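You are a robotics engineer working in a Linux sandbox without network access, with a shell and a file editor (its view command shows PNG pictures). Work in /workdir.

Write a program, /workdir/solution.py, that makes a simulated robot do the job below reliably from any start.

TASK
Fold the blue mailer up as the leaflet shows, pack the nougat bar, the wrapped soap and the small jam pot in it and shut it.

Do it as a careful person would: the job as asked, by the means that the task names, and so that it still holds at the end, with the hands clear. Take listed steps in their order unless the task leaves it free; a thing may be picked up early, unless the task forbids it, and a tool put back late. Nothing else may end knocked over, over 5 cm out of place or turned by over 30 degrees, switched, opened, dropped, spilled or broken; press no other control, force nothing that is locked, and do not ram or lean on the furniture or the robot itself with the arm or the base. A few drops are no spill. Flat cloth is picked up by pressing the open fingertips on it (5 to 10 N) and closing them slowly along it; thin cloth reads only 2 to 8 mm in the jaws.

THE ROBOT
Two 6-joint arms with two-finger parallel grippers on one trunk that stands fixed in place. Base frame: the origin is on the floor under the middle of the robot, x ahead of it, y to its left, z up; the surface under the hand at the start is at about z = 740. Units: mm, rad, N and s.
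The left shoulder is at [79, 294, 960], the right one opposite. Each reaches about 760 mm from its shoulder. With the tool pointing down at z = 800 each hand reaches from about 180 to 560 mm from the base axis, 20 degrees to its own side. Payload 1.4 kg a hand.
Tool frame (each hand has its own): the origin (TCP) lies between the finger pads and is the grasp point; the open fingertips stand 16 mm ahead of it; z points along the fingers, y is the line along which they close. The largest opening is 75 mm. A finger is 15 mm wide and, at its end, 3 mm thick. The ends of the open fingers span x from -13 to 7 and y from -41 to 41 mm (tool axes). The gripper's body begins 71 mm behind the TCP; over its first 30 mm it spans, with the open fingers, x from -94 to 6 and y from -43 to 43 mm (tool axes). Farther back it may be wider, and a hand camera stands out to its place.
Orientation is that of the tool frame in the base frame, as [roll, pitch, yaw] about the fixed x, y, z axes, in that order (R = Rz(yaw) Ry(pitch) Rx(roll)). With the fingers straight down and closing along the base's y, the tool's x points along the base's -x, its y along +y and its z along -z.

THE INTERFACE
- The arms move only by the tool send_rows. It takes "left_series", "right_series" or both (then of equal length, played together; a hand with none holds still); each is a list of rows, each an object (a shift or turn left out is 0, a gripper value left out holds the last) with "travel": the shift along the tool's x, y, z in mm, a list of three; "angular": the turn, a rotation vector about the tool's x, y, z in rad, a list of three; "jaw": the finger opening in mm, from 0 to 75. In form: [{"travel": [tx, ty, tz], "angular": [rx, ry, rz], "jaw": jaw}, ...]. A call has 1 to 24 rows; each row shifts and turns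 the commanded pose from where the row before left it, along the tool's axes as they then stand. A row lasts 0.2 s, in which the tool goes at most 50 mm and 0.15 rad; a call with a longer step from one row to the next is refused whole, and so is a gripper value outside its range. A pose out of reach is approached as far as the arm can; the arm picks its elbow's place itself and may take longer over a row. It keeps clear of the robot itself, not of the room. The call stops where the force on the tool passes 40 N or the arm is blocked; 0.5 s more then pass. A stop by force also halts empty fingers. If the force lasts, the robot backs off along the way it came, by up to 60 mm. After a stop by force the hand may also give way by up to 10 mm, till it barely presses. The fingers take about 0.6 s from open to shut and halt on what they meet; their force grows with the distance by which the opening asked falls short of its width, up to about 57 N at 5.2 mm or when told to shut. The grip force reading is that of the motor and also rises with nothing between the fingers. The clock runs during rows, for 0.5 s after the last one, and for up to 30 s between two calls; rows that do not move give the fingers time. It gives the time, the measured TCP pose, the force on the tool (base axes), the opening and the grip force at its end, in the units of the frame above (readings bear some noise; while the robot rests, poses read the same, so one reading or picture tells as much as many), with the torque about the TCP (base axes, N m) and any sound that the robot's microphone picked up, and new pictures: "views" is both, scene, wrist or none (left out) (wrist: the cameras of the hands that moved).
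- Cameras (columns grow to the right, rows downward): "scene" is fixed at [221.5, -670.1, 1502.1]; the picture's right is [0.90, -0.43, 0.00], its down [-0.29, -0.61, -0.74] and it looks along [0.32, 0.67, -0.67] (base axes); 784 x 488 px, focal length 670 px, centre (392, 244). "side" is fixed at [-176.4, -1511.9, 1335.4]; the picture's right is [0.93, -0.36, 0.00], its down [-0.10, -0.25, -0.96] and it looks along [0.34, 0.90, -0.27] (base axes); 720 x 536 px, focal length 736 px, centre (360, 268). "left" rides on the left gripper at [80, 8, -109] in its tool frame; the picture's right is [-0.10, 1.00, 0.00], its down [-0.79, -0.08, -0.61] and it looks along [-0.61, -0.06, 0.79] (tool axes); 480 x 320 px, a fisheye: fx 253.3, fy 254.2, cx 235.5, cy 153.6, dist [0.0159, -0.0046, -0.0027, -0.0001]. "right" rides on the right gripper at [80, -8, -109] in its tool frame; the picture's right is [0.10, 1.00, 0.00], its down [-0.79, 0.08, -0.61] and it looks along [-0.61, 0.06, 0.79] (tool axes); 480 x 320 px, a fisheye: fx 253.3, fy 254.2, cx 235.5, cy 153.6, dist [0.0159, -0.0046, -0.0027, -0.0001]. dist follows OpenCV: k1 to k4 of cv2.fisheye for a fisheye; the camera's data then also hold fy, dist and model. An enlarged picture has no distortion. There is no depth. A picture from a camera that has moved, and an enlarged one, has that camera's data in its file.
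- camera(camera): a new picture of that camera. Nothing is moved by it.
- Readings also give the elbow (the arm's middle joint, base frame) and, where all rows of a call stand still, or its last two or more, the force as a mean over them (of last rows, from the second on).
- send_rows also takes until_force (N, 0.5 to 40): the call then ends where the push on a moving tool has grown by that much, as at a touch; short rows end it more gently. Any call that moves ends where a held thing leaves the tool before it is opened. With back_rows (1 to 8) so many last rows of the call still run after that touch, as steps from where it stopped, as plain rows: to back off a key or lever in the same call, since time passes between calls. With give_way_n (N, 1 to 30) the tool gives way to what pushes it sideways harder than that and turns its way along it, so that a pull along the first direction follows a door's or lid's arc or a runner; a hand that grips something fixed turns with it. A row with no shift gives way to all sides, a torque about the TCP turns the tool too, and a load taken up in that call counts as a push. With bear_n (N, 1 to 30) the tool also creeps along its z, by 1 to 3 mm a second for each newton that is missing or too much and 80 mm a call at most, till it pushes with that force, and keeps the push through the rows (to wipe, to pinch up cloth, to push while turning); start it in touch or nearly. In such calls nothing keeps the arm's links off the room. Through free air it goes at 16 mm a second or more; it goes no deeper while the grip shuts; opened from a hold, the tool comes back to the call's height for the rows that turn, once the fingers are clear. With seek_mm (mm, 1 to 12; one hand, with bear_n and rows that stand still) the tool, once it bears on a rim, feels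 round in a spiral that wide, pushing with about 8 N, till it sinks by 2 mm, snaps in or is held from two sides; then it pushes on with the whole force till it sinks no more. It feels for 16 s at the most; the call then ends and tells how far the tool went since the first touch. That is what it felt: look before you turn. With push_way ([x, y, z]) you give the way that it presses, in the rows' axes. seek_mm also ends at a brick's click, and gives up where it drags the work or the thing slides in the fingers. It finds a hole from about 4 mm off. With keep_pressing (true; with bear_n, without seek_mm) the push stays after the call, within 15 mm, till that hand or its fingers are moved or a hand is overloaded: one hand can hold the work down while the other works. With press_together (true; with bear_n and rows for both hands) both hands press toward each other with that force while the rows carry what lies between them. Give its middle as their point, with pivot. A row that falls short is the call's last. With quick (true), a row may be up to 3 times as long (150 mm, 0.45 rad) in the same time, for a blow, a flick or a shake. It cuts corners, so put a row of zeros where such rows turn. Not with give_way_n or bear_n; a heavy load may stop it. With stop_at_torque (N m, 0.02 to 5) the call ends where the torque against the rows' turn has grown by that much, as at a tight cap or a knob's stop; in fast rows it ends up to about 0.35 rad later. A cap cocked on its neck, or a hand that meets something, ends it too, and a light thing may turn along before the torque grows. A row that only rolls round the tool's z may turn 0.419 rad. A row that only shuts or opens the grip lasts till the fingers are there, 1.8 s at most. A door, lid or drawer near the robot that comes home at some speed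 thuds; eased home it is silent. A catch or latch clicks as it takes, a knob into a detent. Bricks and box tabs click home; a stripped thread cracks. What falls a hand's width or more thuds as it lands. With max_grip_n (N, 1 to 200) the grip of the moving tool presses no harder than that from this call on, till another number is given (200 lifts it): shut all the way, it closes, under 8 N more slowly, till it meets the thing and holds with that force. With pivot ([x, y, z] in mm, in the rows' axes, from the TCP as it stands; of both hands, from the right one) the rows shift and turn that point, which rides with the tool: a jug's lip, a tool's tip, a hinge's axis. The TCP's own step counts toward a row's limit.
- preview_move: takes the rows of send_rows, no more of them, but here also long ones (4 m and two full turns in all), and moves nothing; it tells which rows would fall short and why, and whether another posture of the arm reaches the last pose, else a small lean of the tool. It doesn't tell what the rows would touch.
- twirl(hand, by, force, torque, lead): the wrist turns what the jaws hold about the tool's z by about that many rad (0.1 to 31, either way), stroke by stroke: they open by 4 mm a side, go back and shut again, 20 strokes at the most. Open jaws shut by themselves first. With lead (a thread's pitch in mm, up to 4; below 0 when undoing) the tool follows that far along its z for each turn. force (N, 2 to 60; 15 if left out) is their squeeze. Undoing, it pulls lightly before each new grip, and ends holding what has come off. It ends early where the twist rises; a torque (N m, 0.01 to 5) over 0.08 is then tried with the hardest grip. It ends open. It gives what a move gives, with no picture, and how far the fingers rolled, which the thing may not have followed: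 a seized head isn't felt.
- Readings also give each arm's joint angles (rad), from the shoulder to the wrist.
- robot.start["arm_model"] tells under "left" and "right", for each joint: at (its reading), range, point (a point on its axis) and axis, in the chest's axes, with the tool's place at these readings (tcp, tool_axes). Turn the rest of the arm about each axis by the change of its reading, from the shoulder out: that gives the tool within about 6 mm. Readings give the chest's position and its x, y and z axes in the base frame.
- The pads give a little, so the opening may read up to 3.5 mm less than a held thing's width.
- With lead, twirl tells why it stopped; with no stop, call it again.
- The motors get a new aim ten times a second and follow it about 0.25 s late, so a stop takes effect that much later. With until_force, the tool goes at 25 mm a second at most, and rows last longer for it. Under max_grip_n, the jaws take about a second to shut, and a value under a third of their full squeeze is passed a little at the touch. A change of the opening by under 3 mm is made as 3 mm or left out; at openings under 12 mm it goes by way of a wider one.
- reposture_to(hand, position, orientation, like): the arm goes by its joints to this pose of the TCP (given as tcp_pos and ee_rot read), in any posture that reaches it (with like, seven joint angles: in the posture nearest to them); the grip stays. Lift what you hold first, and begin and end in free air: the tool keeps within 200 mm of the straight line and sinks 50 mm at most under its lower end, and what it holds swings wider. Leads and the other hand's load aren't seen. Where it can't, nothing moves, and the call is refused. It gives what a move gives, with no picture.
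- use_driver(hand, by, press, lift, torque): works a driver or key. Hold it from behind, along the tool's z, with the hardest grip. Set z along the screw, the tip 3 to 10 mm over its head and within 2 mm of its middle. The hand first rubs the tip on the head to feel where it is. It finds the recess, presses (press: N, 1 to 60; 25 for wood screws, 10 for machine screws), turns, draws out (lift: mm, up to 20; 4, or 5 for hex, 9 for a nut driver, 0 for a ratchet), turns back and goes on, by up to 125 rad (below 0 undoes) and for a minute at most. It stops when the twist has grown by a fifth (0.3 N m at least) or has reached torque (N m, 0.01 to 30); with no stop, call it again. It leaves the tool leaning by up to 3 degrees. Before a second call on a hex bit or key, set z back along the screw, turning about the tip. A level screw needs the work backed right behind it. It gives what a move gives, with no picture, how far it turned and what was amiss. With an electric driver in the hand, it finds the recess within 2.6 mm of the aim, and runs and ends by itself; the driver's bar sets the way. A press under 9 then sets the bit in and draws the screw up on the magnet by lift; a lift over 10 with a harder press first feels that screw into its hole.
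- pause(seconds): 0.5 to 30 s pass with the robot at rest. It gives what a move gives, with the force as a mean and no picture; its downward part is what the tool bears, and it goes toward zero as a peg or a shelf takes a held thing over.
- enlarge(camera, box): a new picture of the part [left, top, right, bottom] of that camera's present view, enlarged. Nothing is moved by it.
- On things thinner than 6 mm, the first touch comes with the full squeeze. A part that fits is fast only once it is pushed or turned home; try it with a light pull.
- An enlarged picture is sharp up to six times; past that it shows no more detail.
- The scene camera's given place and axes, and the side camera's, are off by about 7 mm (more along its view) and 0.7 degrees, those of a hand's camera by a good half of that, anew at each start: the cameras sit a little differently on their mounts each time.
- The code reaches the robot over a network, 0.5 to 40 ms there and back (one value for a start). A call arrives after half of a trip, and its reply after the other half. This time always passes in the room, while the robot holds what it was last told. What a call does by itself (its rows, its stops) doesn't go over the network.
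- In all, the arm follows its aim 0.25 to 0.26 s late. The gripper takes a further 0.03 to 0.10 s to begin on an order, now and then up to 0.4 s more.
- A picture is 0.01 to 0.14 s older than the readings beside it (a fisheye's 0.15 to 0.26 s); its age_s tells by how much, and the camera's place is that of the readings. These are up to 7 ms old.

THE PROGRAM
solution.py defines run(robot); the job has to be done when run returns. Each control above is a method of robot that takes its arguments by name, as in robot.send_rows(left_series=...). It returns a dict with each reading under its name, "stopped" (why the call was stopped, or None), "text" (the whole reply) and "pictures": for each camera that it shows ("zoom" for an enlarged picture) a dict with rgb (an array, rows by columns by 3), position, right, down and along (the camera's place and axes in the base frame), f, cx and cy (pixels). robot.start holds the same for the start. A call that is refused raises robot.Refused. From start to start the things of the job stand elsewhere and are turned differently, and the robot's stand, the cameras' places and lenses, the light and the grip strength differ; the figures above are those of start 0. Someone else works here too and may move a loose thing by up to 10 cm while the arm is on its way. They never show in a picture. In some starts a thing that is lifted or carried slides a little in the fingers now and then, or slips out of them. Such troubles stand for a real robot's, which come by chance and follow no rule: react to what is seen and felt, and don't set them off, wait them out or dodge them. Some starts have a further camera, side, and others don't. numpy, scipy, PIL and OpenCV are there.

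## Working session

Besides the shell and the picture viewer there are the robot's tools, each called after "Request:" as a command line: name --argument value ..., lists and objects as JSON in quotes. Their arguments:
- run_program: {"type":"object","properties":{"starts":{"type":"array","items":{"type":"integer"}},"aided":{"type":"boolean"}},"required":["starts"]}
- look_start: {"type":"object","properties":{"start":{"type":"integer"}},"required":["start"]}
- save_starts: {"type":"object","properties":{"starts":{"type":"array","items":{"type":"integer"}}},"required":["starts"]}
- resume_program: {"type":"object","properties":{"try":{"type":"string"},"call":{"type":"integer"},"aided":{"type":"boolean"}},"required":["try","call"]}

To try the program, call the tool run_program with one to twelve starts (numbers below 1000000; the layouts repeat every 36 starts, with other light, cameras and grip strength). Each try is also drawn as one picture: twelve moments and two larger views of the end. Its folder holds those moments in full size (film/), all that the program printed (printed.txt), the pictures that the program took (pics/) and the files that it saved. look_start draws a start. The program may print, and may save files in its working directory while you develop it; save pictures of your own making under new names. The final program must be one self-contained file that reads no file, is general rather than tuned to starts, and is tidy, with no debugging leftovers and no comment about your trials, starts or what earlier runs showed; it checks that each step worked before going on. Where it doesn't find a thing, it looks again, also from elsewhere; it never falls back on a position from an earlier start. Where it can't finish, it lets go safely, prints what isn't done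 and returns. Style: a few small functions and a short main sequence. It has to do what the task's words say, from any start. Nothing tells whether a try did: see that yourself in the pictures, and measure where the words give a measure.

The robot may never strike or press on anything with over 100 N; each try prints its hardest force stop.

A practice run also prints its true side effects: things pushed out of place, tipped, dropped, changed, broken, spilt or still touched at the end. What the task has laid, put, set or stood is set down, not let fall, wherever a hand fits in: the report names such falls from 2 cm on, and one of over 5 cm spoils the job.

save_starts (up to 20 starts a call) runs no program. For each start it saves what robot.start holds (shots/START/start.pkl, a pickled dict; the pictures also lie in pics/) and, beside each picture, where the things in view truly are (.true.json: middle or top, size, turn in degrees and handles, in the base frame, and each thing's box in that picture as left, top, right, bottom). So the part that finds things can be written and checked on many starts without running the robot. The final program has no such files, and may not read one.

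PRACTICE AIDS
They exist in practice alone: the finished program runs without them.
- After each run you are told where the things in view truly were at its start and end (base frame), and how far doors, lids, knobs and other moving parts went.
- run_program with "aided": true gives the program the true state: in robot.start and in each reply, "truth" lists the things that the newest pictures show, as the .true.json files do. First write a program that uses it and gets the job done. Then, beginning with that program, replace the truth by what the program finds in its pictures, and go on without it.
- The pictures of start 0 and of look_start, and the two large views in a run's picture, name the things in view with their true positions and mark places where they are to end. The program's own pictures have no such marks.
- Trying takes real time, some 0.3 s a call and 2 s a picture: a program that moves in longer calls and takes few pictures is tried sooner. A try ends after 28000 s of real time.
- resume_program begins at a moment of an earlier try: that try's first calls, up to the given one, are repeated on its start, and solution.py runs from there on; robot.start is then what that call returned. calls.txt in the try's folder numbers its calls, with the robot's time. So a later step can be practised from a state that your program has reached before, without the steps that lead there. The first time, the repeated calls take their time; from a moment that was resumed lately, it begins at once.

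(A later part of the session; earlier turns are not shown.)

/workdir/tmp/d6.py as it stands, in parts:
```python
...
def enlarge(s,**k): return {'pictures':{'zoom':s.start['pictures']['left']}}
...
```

```bash
cd /workdir && ls runs/132_start429/pics | grep png | tail -8; cat tmp/probe2.py; cat dev/hooks.py; ls runs/132_start429/film
```

```text
068_left.png
071_zoom.png
075_zoom.png
078_zoom.png
083_right.png
095_right.png
106_right.png
115_right.png
import numpy as np, cv2
def run(robot):
    s=robot.start
    for h in ('left','right'): print(h,s[h+'_tcp_pos'],s[h+'_contact_force'],s[h+'_grip_width'])
    r=robot.camera(camera='scene'); c=r['pictures']['scene']
    P=np.array([400,-85,800.])-c['position']; z=P@c['along']; u,v=c['cx']+c['f']*P@c['right']/z,c['cy']+c['f']*P@c['down']/z
    k=170*c['f']/z; H,W=c['rgb'].shape[:2]
    r2=robot.enlarge(camera='scene',box=[max(0,int(u-k*W/H)),max(0,int(v-k)),min(W,int(u+k*W/H)),min(H,int(v+k))])
    cv2.imwrite('zoom.png',r2['pictures']['zoom']['rgb'][...,::-1])
    T={}
    for cam in ('left','right'):
        x=robot.camera(camera=cam); cv2.imwrite(cam+'_now.png',x['pictures'][cam]['rgb'][...,::-1]); T.update({t['name']:t for t in x['truth']})
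    T.update({t['name']:t for t in r['truth']})
    print('; '.join(f"{n[-14:]} {t.get('now',t.get('centre'))} {t.get('tilt','') if 'now' not in t else ''} {t.get('yaw','') if 'now' not in t else ''}" for n,t in T.items()))

# ======================= dev hooks
import pickle,sys,traceback
np.set_printoptions(precision=1,suppress=True,linewidth=200)
LOG=open('log.txt','w'); DEV={'n':0,'k':0,'truth':{}}
def log(*a): print(*a,file=LOG,flush=True)
def _short(n): return ''.join(w[0] for w in n.split()[2:])
def truth(r):
    for t in r.get('truth',[]):
        DEV['truth'][t['name']]=t
        if t['name'] in('nougat bar','wrapped soap','small jam pot') and not DEV.get('packing'):
            o=DEV.setdefault('at',{}).setdefault(t['name'],t['centre'])
            if norm(np.subtract(o,t['centre']))>3: log('   MOVED',DEV['n'],t['name'],o,t['centre']); DEV['at'][t['name']]=t['centre']
    T=r.get('truth',[])
    return ' '.join(f"{_short(t['name'])}={t['now']:.{DEV.get('digits',0)}f}" for t in T if 'now' in t and abs(t['now'])>3.5 and (not 87.5<t['now']<92 or t['name'].endswith(DEV.get('always',('back wall','front wall')))))+' '+' '.join(f"[{t['centre'][0]:.0f},{t['centre'][1]:.0f},{t['centre'][2]-741:.0f}] y{(t['yaw']+270)%360-180:.0f} t{t['tilt']}" for t in T if t['name']=='blue mailer')
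class Counter:
    def __init__(s,r): s.r=r; s.start=r.start; s.Refused=r.Refused
    def __getattr__(s,k):
        def f(**kw):
            DEV['n']+=1; r=getattr(s.r,k)(**kw); DEV['last']=r
            if k=='send_rows':
                x=[l for l in r['text'].split('\n') if any(w in l for w in('heard','stopped','out of reach'))]
                if x: log('   TEXT',DEV['n'],' | '.join(x)[:150])
            return r
        return f
def _caller():
    f=sys._getframe(2)
    while f.f_code.co_name in("move","press","go","park","shut","sink","creep","<listcomp>"): f=f.f_back
    return f.f_code.co_name
_go=Bot.go
def go(s,h,*g,**k):
    try: _go(s,h,*g,**k)
    finally:
        Bi=inv(s.box); G=s.arms[h].goal; r=s.reply; I=lambda v:','.join(f'{x:.0f}' for x in v)
        log(DEV['n'],h[0],f"{r['clock']:.0f}",_caller(),'to',I(apply(Bi@G,TIP)),'e',I(Bi[:3,:3]@(apply(s.measured(h),TIP)-apply(G,TIP))),'F',I(Bi[:3,:3]@r[h+'_contact_force']),'w',r[h+'_grip_width'],f"g{r[h+'_gripper_force']:.0f}",'|',(_things() if DEV.get('packing') and _caller() in('pack','drag','pack_goods','take_hold','back_off') else truth(r)))
Bot.go=go
_photo=Bot.photograph
def photograph(s,h): DEV['pic']=_photo(s,h); return DEV['pic']
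Bot.photograph=photograph
def overlay(pic,view,folds,k=2):
    im=cv2.resize(pic['rgb'][...,::-1],None,fx=k,fy=k,interpolation=cv2.INTER_CUBIC); im=np.uint8(255*(im/255)**.75)
    P,seen=visible_edges(pic,view,folds)
    for u,v in project(pic,view,on_panels(folds,EDGE_PANEL[seen],P[seen]))*k: cv2.circle(im,(int(u),int(v)),1,(0,255,0),-1)
    return im
_fit=fit_mailer
def fit_mailer(*a,**k):
    r=_fit(*a,**k); DEV.setdefault('fits',[]).append(r[0]); return r
_look=Bot.look
def look(s,h,loose={},*a,**k):
    box,folds=s.box,dict(s.folds); DEV['fits']=[]; ok=_look(s,h,loose,*a,**k); pic,cam=DEV['pic']; DEV['k']+=1; T=DEV['last'].get('truth',[])
    cv2.imwrite(f"s{DEV['k']:03d}.png",overlay(pic,inv(s.box)@cam,s.folds)); pickle.dump((pic,cam,box,folds,loose,a,k,T),open(f"look{DEV['k']:03d}.pkl",'wb'))
    tr={t['name'][12:].replace(' wall','').replace('lid wing','wing').replace(' flap',''):t['now'] for t in T if 'now' in t}
    log('  LOOK',DEV['k'],h[0],_caller(),f"n={max(DEV['fits'])}/{visible_edges(pic,inv(s.box)@cam,s.folds)[1].sum()}",'d',twist(inv(box)@s.box).round(0),f'box {s.box[0,3]:.0f},{s.box[1,3]:.0f},{heading(s.box[:,0]):.1f}',' '.join(f"{_short('a b '+n)}={s.folds.get(n,0):.1f}({tr.get(n,'?')})" for n in loose),'|',truth(DEV['last']).split('[')[-1] if T else '')
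    return ok
Bot.look=look
_solve=solve_flaws
def solve_flaws(b,sights): r=_solve(b,sights); log('  cal',len(sights),round(r.max(initial=0),1)); return r
def save(b,name,**extra):
    pickle.dump(({h:a.__dict__ for h,a in b.arms.items()},{k:v for k,v in b.__dict__.items() if k not in('robot','reply','arms')},DEV['n'],extra),open(name+'.pkl','wb')); log('SAVED',name,'at call',DEV['n'])
def load(robot,path):
    A,rest,DEV['n'],extra=pickle.load(open('/workdir/runs/'+path+'.pkl','rb')); b=Bot.__new__(Bot); b.__dict__.update(rest); b.robot=Counter(robot); b.reply=robot.start; b.arms={}; b.extra=extra
    for h,d in A.items(): b.arms[h]=Arm.__new__(Arm); b.arms[h].adrift=False; b.arms[h].__dict__.update(d)
    return b
def snap(b,cam='side',half=170,at=(0,0,60)):
    cams=DEV.setdefault('cams',{})
    if cam not in cams:
        try: cams[cam]=b.robot.camera(camera=cam)['pictures'][cam]
        except Exception: DEV['n']-=1; return snap(b,'scene',half,at)
    c=cams[cam]; P=apply(b.box,at); u,v=project(c,camera_pose(c),P); k=half*c['f']/norm(P-c['position']); H,W=c['rgb'].shape[:2]
    r=b.robot.enlarge(camera=cam,box=[max(0,int(u-k*W/H)),max(0,int(v-k)),min(W,int(u+k*W/H)),min(H,int(v+k))])
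    DEV['k']+=1; cv2.imwrite(f"s{DEV['k']:03d}.png",r['pictures']['zoom']['rgb'][...,::-1]); log('   SNAP',DEV['k'],truth(r))
def _stage(name):
    f=globals()[name]
    def g(b,*a,**k):
        if name.startswith(('pack','drag','shut','fold_tuck','lower')): DEV['packing']=1
        save(b,'_'.join([name]+[x for x in a if isinstance(x,str)]).replace(' ','_')+(a[0].name[:4] if a and isinstance(a[0],Good) else ''),args=[tuple(x) if isinstance(x,Good) else x for x in a])
        try: return f(b,*a,**k)
        except Exception as e:
            if not getattr(e,'seen',0): e.seen=1; log('FAIL',repr(e) if isinstance(e,Stuck) else traceback.format_exc())
            raise
    globals()[name]=g
for _n in('take_front_wall','crease_walls','hold_front','fold_ears','stroke_back_wall','right_walls','drag','raise_side','press_tabs','pack_goods','pack','shut_mailer','fold_tuck','lower_lid'):
    if _n in globals(): _stage(_n)
def _things(): return ' '.join(f"{t['name'].split()[-1]}[{t['centre'][0]:.0f},{t['centre'][1]:.0f},{t['centre'][2]-740:.0f}]y{t.get('yaw',0):.0f}t{t.get('tilt',0)}" for t in DEV.get('last',{}).get('truth',[]) if t['name'] in('nougat bar','wrapped soap','small jam pot'))
_fg=find_good
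def find_good(sight,good,middles):
    r=_fg(sight,good,middles); log('  GOOD',good.name,f'{r[0]:.2f}',None if r[1] is None else (r[1][:2,3].round(0),round(heading(r[1][:,0]))),'|',_things()); return r
_let_go=let_go
def let_go(b):
    log('END',_things()); snap(b,'scene',190); snap(b); _let_go(b)
_run=run
def whole(robot):
    try: _run(Counter(robot))
    except Exception: log('CRASH',traceback.format_exc())
00_0s.png
01_11s.png
02_23s.png
03_40s.png
04_51s.png
05_63s.png
06_74s.png
07_88s.png
08_103s.png
09_122s.png
10_140s.png
11_150s.png
```

```bash
cd /workdir && python3 -c "
import cv2,numpy as np
ims=[cv2.resize(cv2.imread(f'runs/132_start429/pics/{n}_right.png'),None,fx=1.3,fy=1.3) for n in ('095','106','115')]
cv2.imwrite('tmp/v.png',np.vstack([np.hstack(ims[:2]),np.hstack([ims[2],ims[2]*0])]))"
cat > solution.py <<'E'
def run(robot):
    s=robot.start
    print(s['text'][:1500])
E
```

```text
(no output)
```

View /workdir/tmp/v.png

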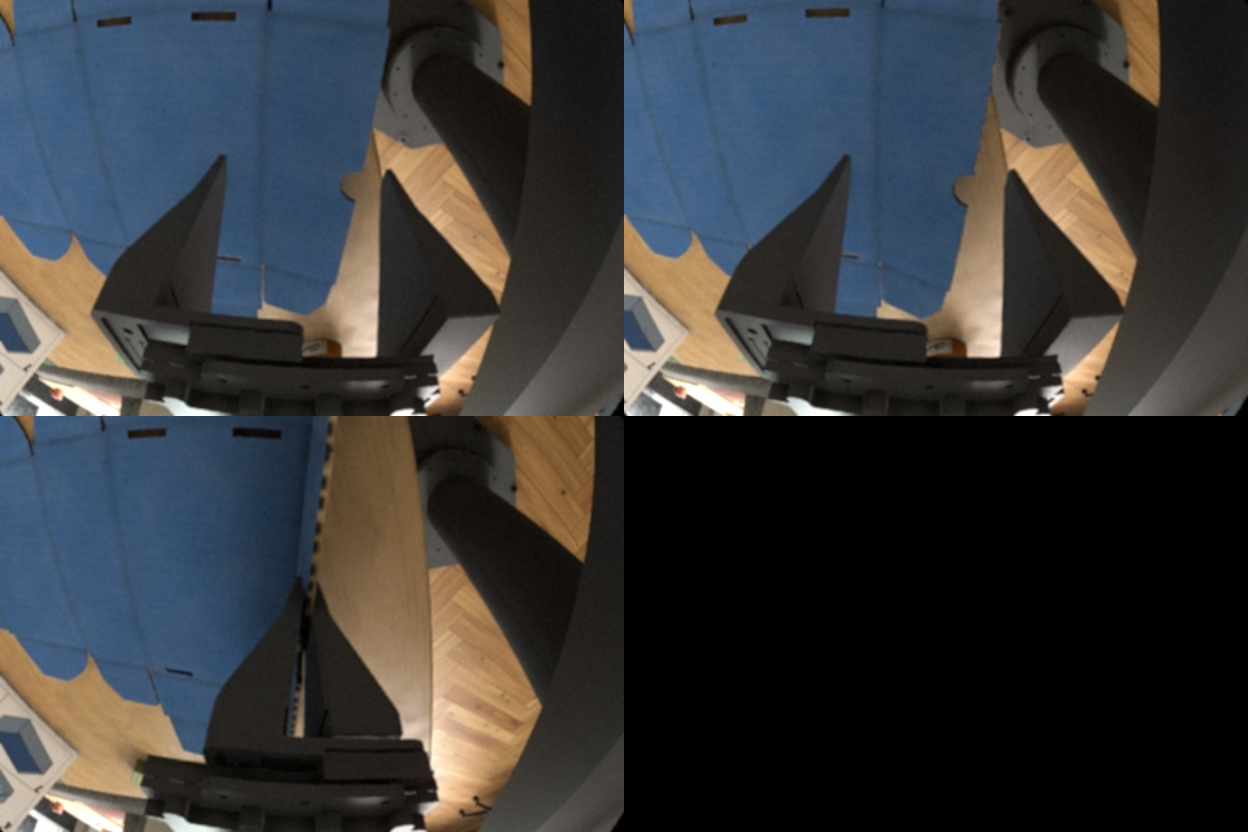

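Request:
resume_program --try "132_start429" --call 97 --aided true

```text
start 429: the program ran to its end; ended at 122 s after 0 calls; force stops 0; side effects: none; picture: runs/133_start429/film.png
truly, at the start (base frame, mm): blue mailer middle [352.0, -233.0, 741.0], turned -112.0 degrees; nougat bar middle [465.0, 32.0, 748.0], turned 20.0 degrees; blue mailer inside top [356.0, -235.0, 743.0], turned -112.0 degrees; wrapped soap middle [586.0, 8.0, 750.0], turned 45.0 degrees; small jam pot middle [321.0, 22.0, 755.0], turned 31.0 degrees; blue mailer front wall middle [272.0, -201.0, 741.0], turned to 0.0 degrees (shut 90.0, open 0.0); blue mailer right front ear middle [230.0, -308.0, 741.0], turned to -0.0 degrees (shut 90.0, open 0.0); blue mailer right outer wall middle [307.0, -348.0, 741.0], turned to -0.0 degrees (shut 90.0, open 0.0); blue mailer right wall top middle [294.0, -380.0, 741.0], turned to 0.0 degrees (shut 90.0, open 0.0); blue mailer back wall middle [433.0, -265.0, 741.0], turned to -0.0 degrees (shut 90.0, open 0.0); blue mailer right back ear middle [390.0, -371.0, 741.0], turned to 0.0 degrees (shut 90.0, open 0.0); blue mailer left front ear middle [315.0, -95.0, 741.0], turned to -0.0 degrees (shut 90.0, open 0.0); blue mailer right inner wall middle [282.0, -411.0, 741.0], turned to 0.0 degrees (shut 90.0, open 0.0); blue mailer left outer wall middle [398.0, -118.0, 741.0], turned to -0.0 degrees (shut 90.0, open 0.0); blue mailer left back ear middle [475.0, -158.0, 741.0], turned to 0.0 degrees (shut 90.0, open 0.0); blue mailer left wall top middle [411.0, -86.0, 741.0], turned to 0.0 degrees (shut 90.0, open 0.0)
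truly, at the end (base frame, mm): blue mailer middle [373.0, -242.0, 742.0], turned -111.0 degrees; nougat bar middle [465.0, 32.0, 748.0], turned 20.0 degrees; blue mailer inside top [377.0, -243.0, 743.0], turned -111.0 degrees; wrapped soap middle [586.0, 8.0, 750.0], turned 45.0 degrees; small jam pot middle [321.0, 22.0, 755.0], turned 31.0 degrees; blue mailer front wall middle [299.0, -213.0, 761.0], turned to 40.7 degrees (shut 90.0, open 0.0); blue mailer right front ear middle [258.0, -321.0, 760.0], turned to -0.2 degrees (shut 90.0, open 0.0); blue mailer left front ear middle [340.0, -106.0, 760.0], turned to -0.2 degrees (shut 90.0, open 0.0); blue mailer right outer wall middle [329.0, -357.0, 742.0], turned to 0.1 degrees (shut 90.0, open 0.0); blue mailer right wall top middle [316.0, -389.0, 742.0], turned to 0.1 degrees (shut 90.0, open 0.0); blue mailer left outer wall middle [417.0, -126.0, 742.0], turned to 0.1 degrees (shut 90.0, open 0.0); blue mailer back wall middle [454.0, -273.0, 742.0], turned to -0.0 degrees (shut 90.0, open 0.0); blue mailer right inner wall middle [305.0, -420.0, 742.0], turned to 0.1 degrees (shut 90.0, open 0.0); blue mailer right back ear middle [412.0, -380.0, 742.0], turned to 0.0 degrees (shut 90.0, open 0.0); blue mailer left wall top middle [429.0, -94.0, 742.0], turned to 0.1 degrees (shut 90.0, open 0.0); blue mailer left back ear middle [494.0, -165.0, 742.0], turned to 0.3 degrees (shut 90.0, open 0.0)
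truly, parts that move: blue mailer front wall turns from 90 (shut) to 0 (open) degrees: 0 at the start, 0 to 82.1 on the way, 40.7 at the end; blue mailer right front ear turns from 90 (shut) to 0 (open) degrees: -0 at the start, -0.2 to -0 on the way, -0.2 at the end; blue mailer right outer wall turns from 90 (shut) to 0 (open) degrees: -0 at the start, -0 to 0.5 on the way, 0.1 at the end; blue mailer right wall top turns from 90 (shut) to 0 (open) degrees: 0 at the start, 0 to 0.1 on the way, 0.1 at the end; blue mailer back wall turns from 90 (shut) to 0 (open) degrees: -0 at the start, -0 to 1.9 on the way, -0 at the end; blue mailer right back ear turns from 90 (shut) to 0 (open) degrees: 0 at the start, 0 to 0.2 on the way, 0 at the end; blue mailer left front ear turns from 90 (shut) to 0 (open) degrees: -0 at the start, -0.2 to -0 on the way, -0.2 at the end; blue mailer right inner wall turns from 90 (shut) to 0 (open) degrees: 0 at the start, 0 to 0.1 on the way, 0.1 at the end
clock: 122.2
left_tcp_pos: [288.8, 397.4, 965.2]
left_ee_rot: [-3.134, 0.173, -2.707]
left_contact_force: [0.4, 0.0, 0.7]
left_wrist_torque: [0.04, -0.01, 0.05]
left_grip_width: 75.0
left_gripper_force: 0.0
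left_joint angles: [-0.408, -0.082, 0.0, 1.946, 1.103, 1.569, 0.026]
left_elbow: [59.1, 299.0, 1223.0]
right_tcp_pos: [284.1, -238.0, 971.5]
right_ee_rot: [-2.792, -0.068, -1.902]
right_contact_force: [0.7, 0.4, -0.1]
right_wrist_torque: [-0.02, 0.05, 0.04]
right_grip_width: 0.0
right_gripper_force: 38.7
right_joint angles: [0.613, -0.204, 0.0, 2.1, 1.089, 1.892, -0.665]
right_elbow: [33.1, -318.9, 1219.1]
right joints allow a turn about the tool's z of: [2.967, -1.396]
chest position: [0.0, 0.1, 960.0]
chest axes: [[1.0, 0.0, 0.0], [0.0, 1.0, 0.0], [0.0, 0.0, 1.0]]
heard: thud
stopped in row 9 (right hand): the held thing left the tool; the commanded pose is now the measured one
```

```bash
cd /workdir && cp old/final132.py solution.py && cp -r src old/src132; grep -l "left the tool" runs/*/log.txt | wc -l; grep -H -A1 "left the tool" runs/*/log.txt | grep -v TEXT | grep -v '^--' | awk '{print $4}' | sort | uniq -c | sort -rn
```

```text
104
     89 squeeze_side
     24 raise_side
     11 pack
     11 lock_side
      9 to
      3 drag
      1 take_hold
      1 lwt=28
```

```bash
cd /workdir && cat src/b_vision.py; sed -n 1,178p src/a_geom.py | grep -n -E "^def |^[A-Z_, ]+ =" 
```

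```text
# ---------------------------------------------------------------- seeing the mailer

def camera_pose(picture):
    return pose(np.stack([picture['right'], picture['down'], picture['along']], 1), picture['position'])


def project(picture, camera, points):
    x, y, z = np.moveaxis(apply(inv(camera), points), -1, 0)
    if picture.get('model') == 'fisheye':
        r = np.maximum(np.hypot(x, y), 1e-9)
        t = np.arctan2(r, z)
        scale = t * np.polyval([*picture['dist'][::-1], 1], t * t) / r
    else:
        scale = 1 / np.maximum(z, 1e-3)
    return np.stack([picture['cx'] + picture['f'] * x * scale,
                     picture['cy'] + picture.get('fy', picture['f']) * y * scale], -1)


def smooth(picture, sigma=.6):
    return cv2.GaussianBlur(picture['rgb'].astype('f4'), (0, 0), sigma)


def sample(image, pixels):
    pixels = np.asarray(pixels, 'f4') - .5
    return cv2.remap(image, pixels[..., 0], pixels[..., 1], cv2.INTER_LINEAR, borderMode=cv2.BORDER_REPLICATE)


def in_picture(image, pixels):
    return np.all((pixels > 2) & (pixels < vec(*image.shape[1::-1]) - 2), -1)


def blueness(colours):
    return (colours[..., 2] - colours[..., 0]) / (colours.sum(-1) + 30)


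def plan_view(picture, camera, corner, shape, cell, height):
    """The picture laid on a level grid (rows along y, columns along x), and where it covers the grid."""
    x, y = np.meshgrid(corner[0] + cell * np.arange(shape[1]), corner[1] + cell * np.arange(shape[0]))
    points = np.stack([x, y, np.full(shape, TABLE + height)], -1)
    pixels = project(picture, camera, points)
    rays = points - camera[:3, 3]
    seen = (rays @ camera[:3, 2] > .3 * norm(rays, axis=-1)) & in_picture(picture['rgb'], pixels)
    return sample(smooth(picture), pixels), seen


def find_blank(views, yaws):
    """The rough pose of the flat blank, by matching its silhouette with the blue in the pictures."""
    corner, cell = vec(-150, -850), 5
    evidence = np.zeros((300, 240), 'f4')
    for picture, camera in views:
        colours, seen = plan_view(picture, camera, corner, evidence.shape, cell, CARD)
        evidence += seen * ((blueness(colours) > .1) * 1. - (blueness(colours) < -.08))
    matches = []
    for yaw in yaws:
        shape = np.zeros((133, 133), 'u1')
        for *_, outline in PANELS.values():
            cv2.fillPoly(shape, [np.int32((outline @ rot(Z, yaw)[:2, :2].T / cell + 66) * 16)], 1, shift=4)
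        template = np.float32(2. * shape - cv2.dilate(shape, np.ones((9, 9), 'u1')))
        _, score, _, place = cv2.minMaxLoc(cv2.matchTemplate(evidence, template, cv2.TM_CCORR))
        matches.append((score / shape.sum(), *(corner + cell * (vec(*place) + 66)), yaw))
    score, *best = max(matches)
    return on_table(*best) if score > .15 else None


def follow_mailer(picture, camera, box, folds):
    """The level pose near box at which the mailer's silhouette covers the most blue and the least wood."""
    blue = blueness(smooth(picture)[2::4, 2::4])
    evidence, rim = (blue > .1) * 1. - (blue < -.08), on_panels(folds, EDGE_PANEL, EDGE_PLACE)

    def score(box):
        shape, pixels = np.zeros(evidence.shape, 'u1'), np.int32(project(picture, camera, apply(box, rim)) * 4)
        for index in range(len(PANELS)):
            cv2.fillPoly(shape, [pixels[EDGE_PANEL == index]], 1, shift=4)
        return evidence[shape > 0].sum()

    for step in 40, 40, 30, 20, 20, 15, 10, 10, 7, 5, 3:
        box = max((box @ pose(rot(Z, turn * step / 3), (u * step, v * step, 0))
                   for u in (0, -1, 1) for v in (0, -1, 1) for turn in (0, -1, 1)), key=score)
    return box


def first_hit(frames, eye, points):
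    """For the ray from the eye to each point, the part of that way at which it first meets a panel."""
    nearest = np.full(len(points), np.inf)
    for name, frame in frames.items():
        start = apply(inv(frame), eye)
        way = apply(inv(frame), points) - start
        part = -start[2] / (way[:, 2] + 1e-9)
        hit = (part > 0) & inside(PANELS[name][3], start + way * part[:, None])
        nearest = np.where(hit, np.minimum(nearest, part), nearest)
    return nearest


def on_panels(folds, owner, points):
    frames = np.array(list(panel_frames(folds).values()))[owner]
    return np.einsum('nij,nj->ni', frames[:, :3, :3], points) + frames[:, :3, 3]


def visible_edges(picture, view, folds):
    """The edge points at which a blue face is seen to end on its brown cut or on the background."""
    frames, eye = panel_frames(folds), view[:3, 3]
    ray = np.array([apply(inv(frame), eye) for frame in frames.values()])[EDGE_PANEL] - EDGE_PLACE
    distance = norm(ray, axis=1)
    points = EDGE_PLACE + np.sign(ray[:, 2:]) * Z * CARD / 2
    places = on_panels(folds, EDGE_PANEL, points)
    cut_pixels = CARD * (ray * EDGE_OUT).sum(1) / distance ** 2 * picture['f']
    alone = np.isinf(first_hit(frames, eye, on_panels(folds, EDGE_PANEL, points + 5 * EDGE_OUT)))
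    return points, ((abs(ray[:, 2]) > .15 * distance) & (first_hit(frames, eye, places) > 1 - 1 / distance)
                    & (alone | EDGE_CUT & (cut_pixels > 1.3)) & ((places - eye) @ view[:3, 2] > .4 * distance)
                    & in_picture(picture['rgb'], project(picture, view, places)))


def find_edges(image, pixels, outward, reach):
    """Along each outward line, the nearest clear change from blue to a warm colour."""
    offsets = np.arange(-reach - 2.5, reach + 2.51, .5)
    lines = pixels[:, None] + outward[:, None] * offsets[:, None]
    colours = sample(image, lines)
    blue, valid = blueness(colours), in_picture(image, lines)
    beyond = np.minimum(blue[:, 7:-3], blue[:, 10:])
    clear = (blue[:, :-10] > .07) & (beyond < np.minimum(.02, blue[:, :-10] - .12)) & valid[:, :-10] & valid[:, 10:]
    score = clear * np.minimum(blue[:, 3:-7] - blue[:, 7:-3], 1) * (1 - .6 * abs(offsets[5:-5]) / reach)
    best = score.argmax(1)
    level = np.take_along_axis(colours[..., 2] - colours[..., 0], best[:, None] + np.arange(11), 1)
    level = np.minimum.accumulate(level, 1)
    share = (level - level[:, -1:]) / (level[:, :1] - level[:, -1:] + 1e-6)
    return pixels + outward * (offsets[best] + .5 * (share.sum(1) - .5))[:, None], score.max(1) > .03


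def fit_mailer(picture, view, folds, spread, loose, reaches=(18, 12, 8, 5, 3, 3)):
    """Refines the camera's pose in the mailer's frame and the loose folds, by the edges in one picture.

    spread says how far the mailer's pose may be off (as a twist), loose the same for each fold.
    Gives the number of edge points that agree, the view, the folds and the view's information matrix.
    """
    image, names, x = smooth(picture), list(loose), np.zeros(6 + len(loose))

    def state(x):
        return view @ untwist(x), {**folds, **{n: folds.get(n, 0) + d for n, d in zip(names, x[6:])}}

    def pixels(x, owner, points):
        camera, angles = state(x)
        return project(picture, camera, on_panels(angles, owner, points))

    for reach in reaches:
        points, seen = visible_edges(picture, *state(x))
        owner, points, out = EDGE_PANEL[seen], points[seen], EDGE_OUT[seen]
        if len(points) < 25:
            return 0, view, folds, None
        here = pixels(x, owner, points)
        normal = (pixels(x, owner, points + np.cross(out, Z)) - here)[:, ::-1] * (1, -1)
        normal *= np.sign(((pixels(x, owner, points + out) - here) * normal).sum(1))[:, None]
        normal /= norm(normal, axis=1)[:, None] + 1e-9
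        targets, found = find_edges(image, here, normal, reach)

        def error(x):
            return ((pixels(x, owner, points) - targets) * normal).sum(1)[found]

        def prior(x):
            return np.r_[twist(view @ inv(state(x)[0])) / spread, x[6:] / vec(*loose.values())]

        for _ in range(3):
            weight = 1 / np.hypot(1, error(x) / max(.6, reach / 5)) ** 1.5
            x, information = least_squares(lambda x: np.r_[weight * error(x), 2 * prior(x)], x, 1)
    return (abs(error(x)) < 1).sum(), *state(x), information[:6, :6]


def find_tips(picture, camera, opening):
    """How far the fingertips, seen against the blue card, lie from their nominal places (tool axes)."""
    blue, found = blueness(smooth(picture, 1)), []
    tips = np.array([(5, s * (opening / 2 + 1.5), 13.6) for s in (-1, 1)])
    for column, row in project(picture, camera, tips).astype(int):
        left, top = max(0, column - 55), max(0, row - 55)
        window = blue[top:row + 75, left:column + 55]
        dull = window < .55 * np.median(window[:12])
        if not dull.any():
            return None
        brown = cv2.dilate(np.uint8(window < np.median(window[dull]) - .13), np.ones((5, 5), 'u1'))
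        grey = np.uint8(dull & (brown == 0))
        labels = cv2.connectedComponents(cv2.morphologyEx(grey, cv2.MORPH_OPEN, np.ones((3, 3), 'u1')))[1]
        if not labels[-1].any():
            return None
        rows, columns = np.nonzero(labels == np.bincount(labels[-1])[1:].argmax() + 1)
        found.append((left + columns[rows < rows.min() + 5].mean() + .5, top + rows.min()))

    def error(x):
        return (project(picture, camera, tips + x) - found).ravel()

    offset = least_squares(error, np.zeros(3), 3)[0]
    return offset if abs(error(offset)).max() < 4.5 and norm(offset) < 22 else None


16:LEFT, RIGHT = 'left', 'right'
17:SIDE = {LEFT: 1, RIGHT: -1}
18:OTHER = {LEFT: RIGHT, RIGHT: LEFT}
19:U, V, Z = np.eye(3)
20:TABLE = 740.
21:CARD = 2.5
30:def vec(*values):
34:def sin(angle):
38:def cos(angle):
42:def heading(way):
46:def rot(axis, angle):
50:def rotvec(turn):
54:def pose(turn=np.eye(3), place=(0, 0, 0)):
60:def shift(x=0, y=0, z=0):
64:def inv(frame):
68:def apply(frame, points):
72:def about(point, axis, angle):
77:def twist(frame):
82:def untwist(x):
86:def blend(a, b, part):
91:def steps_between(a, b, step, turn):
96:def on_table(x, y, yaw):
100:def least_squares(residual, x, rounds):
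111:def mailer_panels():
135:PANELS = mailer_panels()
138:def panel_frames(folds):
147:def panel(name, **folds):
151:def inside(outline, points):
159:def edge_points():
176:EDGE_PANEL, EDGE_PLACE, EDGE_OUT, EDGE_CUT = edge_points()
```

```bash
cd /workdir && grep -H -A1 "left the tool" runs/*/log.txt | grep -E " pack | drag | take_hold " | cut -c1-170; echo; grep -h -B1 -A3 "SAVED crease_walls" runs/1[0-2]*/log.txt | grep -E "LOOK|crease_walls to" | cut -c1-150 | head -24
cat > solution.py <<'E'
def run(robot):
    s=robot.start
    print(' | '.join(l for l in s['text'].split('\n') if l.startswith(('right','heard','stopped'))))
    print([(t['name'][12:],t.get('centre'),t.get('now')) for t in s.get('truth',[]) if t['name'] in ('blue mailer','blue mailer front wall')])
    r=robot.enlarge(camera='right',box=[160,90,320,260])
    import cv2
    cv2.imwrite('zoom.png',r['pictures']['zoom']['rgb'][...,::-1])
E
```

```text
runs/059_start1/log.txt-227 l 361 pack to -20,380,43 e -1,-0,-2 F -1,0,-0 w 0.0 | rwt=82 riw=98 lwt=81 [386,-186,0] y-39 t0
runs/062_start0/log.txt-251 l 402 pack to -30,175,45 e 0,2,-1 F -7,-0,0 w 0.0 | lwt=81 liw=98 rwt=93 [383,-193,0] y-38 t0
runs/076_start80/log.txt-250 l 373 pack to -155,305,42 e 1,1,1 F -4,-3,-0 w 0.0 g14 | bar[480,147,8]y116t0 soap[684,50,10]y136t0 pot[680,146,15]y-144t0
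runs/078_start113/log.txt-292 l 437 pack to -64,420,43 e -1,-1,-3 F 4,2,-1 w 0.0 g41 | bar[634,178,8]y-30t0 soap[438,-153,13]y141t0 pot[377,-217,18]y71t0
runs/078_start135/log.txt-257 l 397 pack to -30,175,53 e -1,-0,-1 F -2,-1,0 w 0.0 g45 | bar[572,187,8]y148t0 soap[421,-153,13]y-41t0 pot[463,42,15]y-176t0
runs/081_start148/log.txt-289 l 445 pack to -30,175,45 e 1,0,-0 F -1,0,0 w 0.0 g0 | bar[499,13,8]y161t0 soap[427,-158,13]y-39t0 pot[364,-221,18]y109t0
runs/081_start154/log.txt-291 l 448 drag to -179,179,8 e 0,0,-2 F 2,0,-3 w 0.0 g5 | bar[509,15,8]y133t0 soap[420,-153,13]y141t0 pot[360,-218,18]y-25t0
runs/086_start226/log.txt-280 l 421 pack to -30,175,49 e -1,1,1 F -1,-0,0 w 0.0 g40 | bar[711,-30,8]y100t0 soap[509,51,10]y65t0 pot[362,-217,18]y-31t0
runs/086_start226/log.txt-321 l 498 drag to -184,173,9 e -1,-0,-2 F 2,0,-3 w 0.0 g2 | bar[684,-19,8]y132t0 soap[430,-156,13]y140t0 pot[363,-215,18]y-32t0
runs/090_start266/log.txt-266 l 397 pack to -235,331,47 e 0,0,1 F -2,-3,1 w 0.0 g40 | bar[656,179,8]y156t0 soap[424,214,10]y-93t0 pot[552,200,15]y-74t0
runs/090_start278/log.txt-295 l 462 pack to -156,176,41 e -0,0,-1 F 2,1,-2 w 0.0 g13 | bar[388,53,8]y142t0 soap[418,-153,13]y-41t0 pot[352,-213,18]y-82t0
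runs/090_start281/log.txt-256 l 395 pack to -30,175,49 e 0,-1,-0 F -8,0,1 w 0.0 g38 | bar[700,3,8]y-179t0 soap[381,42,10]y-27t0 pot[517,113,15]y152t0
runs/093_start317/log.txt-272 l 429 pack to -30,175,53 e 0,1,-0 F -8,-0,1 w 0.0 g1 | bar[700,3,8]y-179t0 soap[433,-158,13]y-40t0 pot[479,47,15]y108t0
runs/120_start399/log.txt-310 l 506 take_hold to -400,164,4 e -7,-1,5 F 3,0,4 w 29.4 g6 | bar[233,174,8]y139t0 soap[437,-166,13]y139t0 pot[213,79,15]y-102t0
runs/128_start406/log.txt-276 l 459 drag to -187,173,7 e -0,1,-1 F 1,1,-2 w 0.0 g4 | bar[694,-23,8]y133t0 soap[426,-157,13]y141t0 pot[367,-219,18]y-17t0

  LOOK 5 r pinch_front n=93/152 d [-1. -0. -4. -1. -0.  0.] box 448,-289,-25.5 f=87.0(83.5) | 451,-291,2] y-24 t1
109 r 143 crease_walls to -206,79,256 e -3,-4,-3 F 2,2,3 w 2.9 g11 | fw=27 [333,-54,206] y19 t48
  LOOK 5 r pinch_front n=88/151 d [-0.  0. -5.  4.  1. -0.] box 456,-324,-39.9 f=87.0(81.9) | 441,-319,2] y-40 t1
103 r 136 crease_walls to -250,50,252 e -1,-4,-2 F -2,-2,-4 w 3.1 g6 | fw=28 [320,-49,204] y18 t48
  LOOK 5 r pinch_front n=77/120 d [ 1. -0.  1.  2.  3. -0.] box 411,-193,30.5 f=87.0(85.0) | 409,-191,2] y31 t1
106 r 142 crease_walls to -66,115,254 e -2,-1,-2 F 3,-1,1 w 2.8 g24 | fw=27 [333,-49,209] y20 t48
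  LOOK 4 r pinch_front n=80/123 d [-0.  0. -3.  2. -1. -0.] box 448,-186,-6.4 f=87.0(81.7) | 459,-182,3] y-6 t2
97 r 126 crease_walls to -157,44,254 e -2,-1,-3 F 3,2,2 w 2.4 g60 | fw=26 [343,-47,209] y19 t49
  LOOK 4 r pinch_front n=81/118 d [ 0. -0. -0.  1. -3. -0.] box 430,-181,17.6 f=87.0(85.6) | 422,-180,1] y18 t1
100 r 128 crease_walls to -111,95,257 e -2,-0,-1 F -0,-0,0 w 2.8 g21 | fw=27 [328,-49,211] y19 t48
  LOOK 5 r pinch_front n=82/125 d [ 0. -1. -4.  3.  0.  1.] box 340,-221,9.6 f=87.0(82.9) | 345,-222,2] y11 t1
108 r 139 crease_walls to -27,97,255 e -1,-1,-2 F 1,-0,1 w 2.9 g18 | fw=26 [339,-51,209] y20 t48
  LOOK 5 r pinch_front n=91/127 d [-0.  0. -3.  2.  2.  1.] box 461,-330,-38.5 f=87.0(81.9) | 446,-327,5] y-38 t4
103 r 138 crease_walls to -255,58,250 e 0,-3,-3 F 1,1,2 w 2.5 g20 | fw=27 [322,-54,210] y19 t49
```

Request:
resume_program --try "132_start429" --call 96 --aided true

```text
start 429: the program ran to its end; ended at 120 s after 1 calls; force stops 0; side effects: gift mailer front is still touched; picture: runs/134_start429/film.png
truly, at the start (base frame, mm): blue mailer middle [352.0, -233.0, 741.0], turned -112.0 degrees; nougat bar middle [465.0, 32.0, 748.0], turned 20.0 degrees; blue mailer inside top [356.0, -235.0, 743.0], turned -112.0 degrees; wrapped soap middle [586.0, 8.0, 750.0], turned 45.0 degrees; small jam pot middle [321.0, 22.0, 755.0], turned 31.0 degrees; blue mailer front wall middle [272.0, -201.0, 741.0], turned to 0.0 degrees (shut 90.0, open 0.0); blue mailer right front ear middle [230.0, -308.0, 741.0], turned to -0.0 degrees (shut 90.0, open 0.0); blue mailer right outer wall middle [307.0, -348.0, 741.0], turned to -0.0 degrees (shut 90.0, open 0.0); blue mailer right wall top middle [294.0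, -380.0, 741.0], turned to 0.0 degrees (shut 90.0, open 0.0); blue mailer back wall middle [433.0, -265.0, 741.0], turned to -0.0 degrees (shut 90.0, open 0.0); blue mailer right back ear middle [390.0, -371.0, 741.0], turned to 0.0 degrees (shut 90.0, open 0.0); blue mailer left front ear middle [315.0, -95.0, 741.0], turned to -0.0 degrees (shut 90.0, open 0.0); blue mailer right inner wall middle [282.0, -411.0, 741.0], turned to 0.0 degrees (shut 90.0, open 0.0); blue mailer left outer wall middle [398.0, -118.0, 741.0], turned to -0.0 degrees (shut 90.0, open 0.0); blue mailer left back ear middle [475.0, -158.0, 741.0], turned to 0.0 degrees (shut 90.0, open 0.0); blue mailer left wall top middle [411.0, -86.0, 741.0], turned to 0.0 degrees (shut 90.0, open 0.0)
truly, at the end (base frame, mm): blue mailer middle [361.0, -238.0, 744.0], turned -111.0 degrees; nougat bar middle [465.0, 32.0, 748.0], turned 20.0 degrees; blue mailer inside top [365.0, -239.0, 745.0], turned -111.0 degrees; wrapped soap middle [586.0, 8.0, 750.0], turned 45.0 degrees; small jam pot middle [321.0, 22.0, 755.0], turned 31.0 degrees; blue mailer front wall middle [306.0, -216.0, 776.0], turned to 82.1 degrees (shut 90.0, open 0.0); blue mailer right front ear middle [264.0, -323.0, 774.0], turned to 0.0 degrees (shut 90.0, open 0.0); blue mailer right outer wall middle [316.0, -353.0, 744.0], turned to 0.3 degrees (shut 90.0, open 0.0); blue mailer left front ear middle [348.0, -109.0, 775.0], turned to 0.0 degrees (shut 90.0, open 0.0); blue mailer right wall top middle [304.0, -385.0, 744.0], turned to -0.0 degrees (shut 90.0, open 0.0); blue mailer back wall middle [443.0, -269.0, 742.0], turned to 1.9 degrees (shut 90.0, open 0.0); blue mailer left outer wall middle [406.0, -122.0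, 744.0], turned to 0.1 degrees (shut 90.0, open 0.0); blue mailer right back ear middle [400.0, -376.0, 742.0], turned to 0.2 degrees (shut 90.0, open 0.0); blue mailer right inner wall middle [292.0, -416.0, 744.0], turned to -0.0 degrees (shut 90.0, open 0.0); blue mailer left wall top middle [419.0, -90.0, 744.0], turned to -0.0 degrees (shut 90.0, open 0.0); blue mailer left back ear middle [483.0, -162.0, 742.0], turned to 0.0 degrees (shut 90.0, open 0.0)
truly, parts that move: blue mailer front wall turns from 90 (shut) to 0 (open) degrees: 0 at the start, 0 to 82.1 on the way, 82.1 at the end; blue mailer right front ear turns from 90 (shut) to 0 (open) degrees: -0 at the start, -0 to -0 on the way, 0 at the end; blue mailer right outer wall turns from 90 (shut) to 0 (open) degrees: -0 at the start, -0 to 0.5 on the way, 0.3 at the end; blue mailer right wall top turns from 90 (shut) to 0 (open) degrees: 0 at the start, 0 to 0 on the way, -0 at the end; blue mailer back wall turns from 90 (shut) to 0 (open) degrees: -0 at the start, -0 to 1.9 on the way, 1.9 at the end; blue mailer right back ear turns from 90 (shut) to 0 (open) degrees: 0 at the start, 0 to 0.2 on the way, 0.2 at the end; blue mailer left front ear turns from 90 (shut) to 0 (open) degrees: -0 at the start, -0 to -0 on the way, 0 at the end; blue mailer right inner wall turns from 90 (shut) to 0 (open) degrees: 0 at the start, 0 to 0 on the way, -0 at the end

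[('', [361.0, -238.0, 744.0], None), ('front wall', [306.0, -216.0, 776.0], 82.1)]
```

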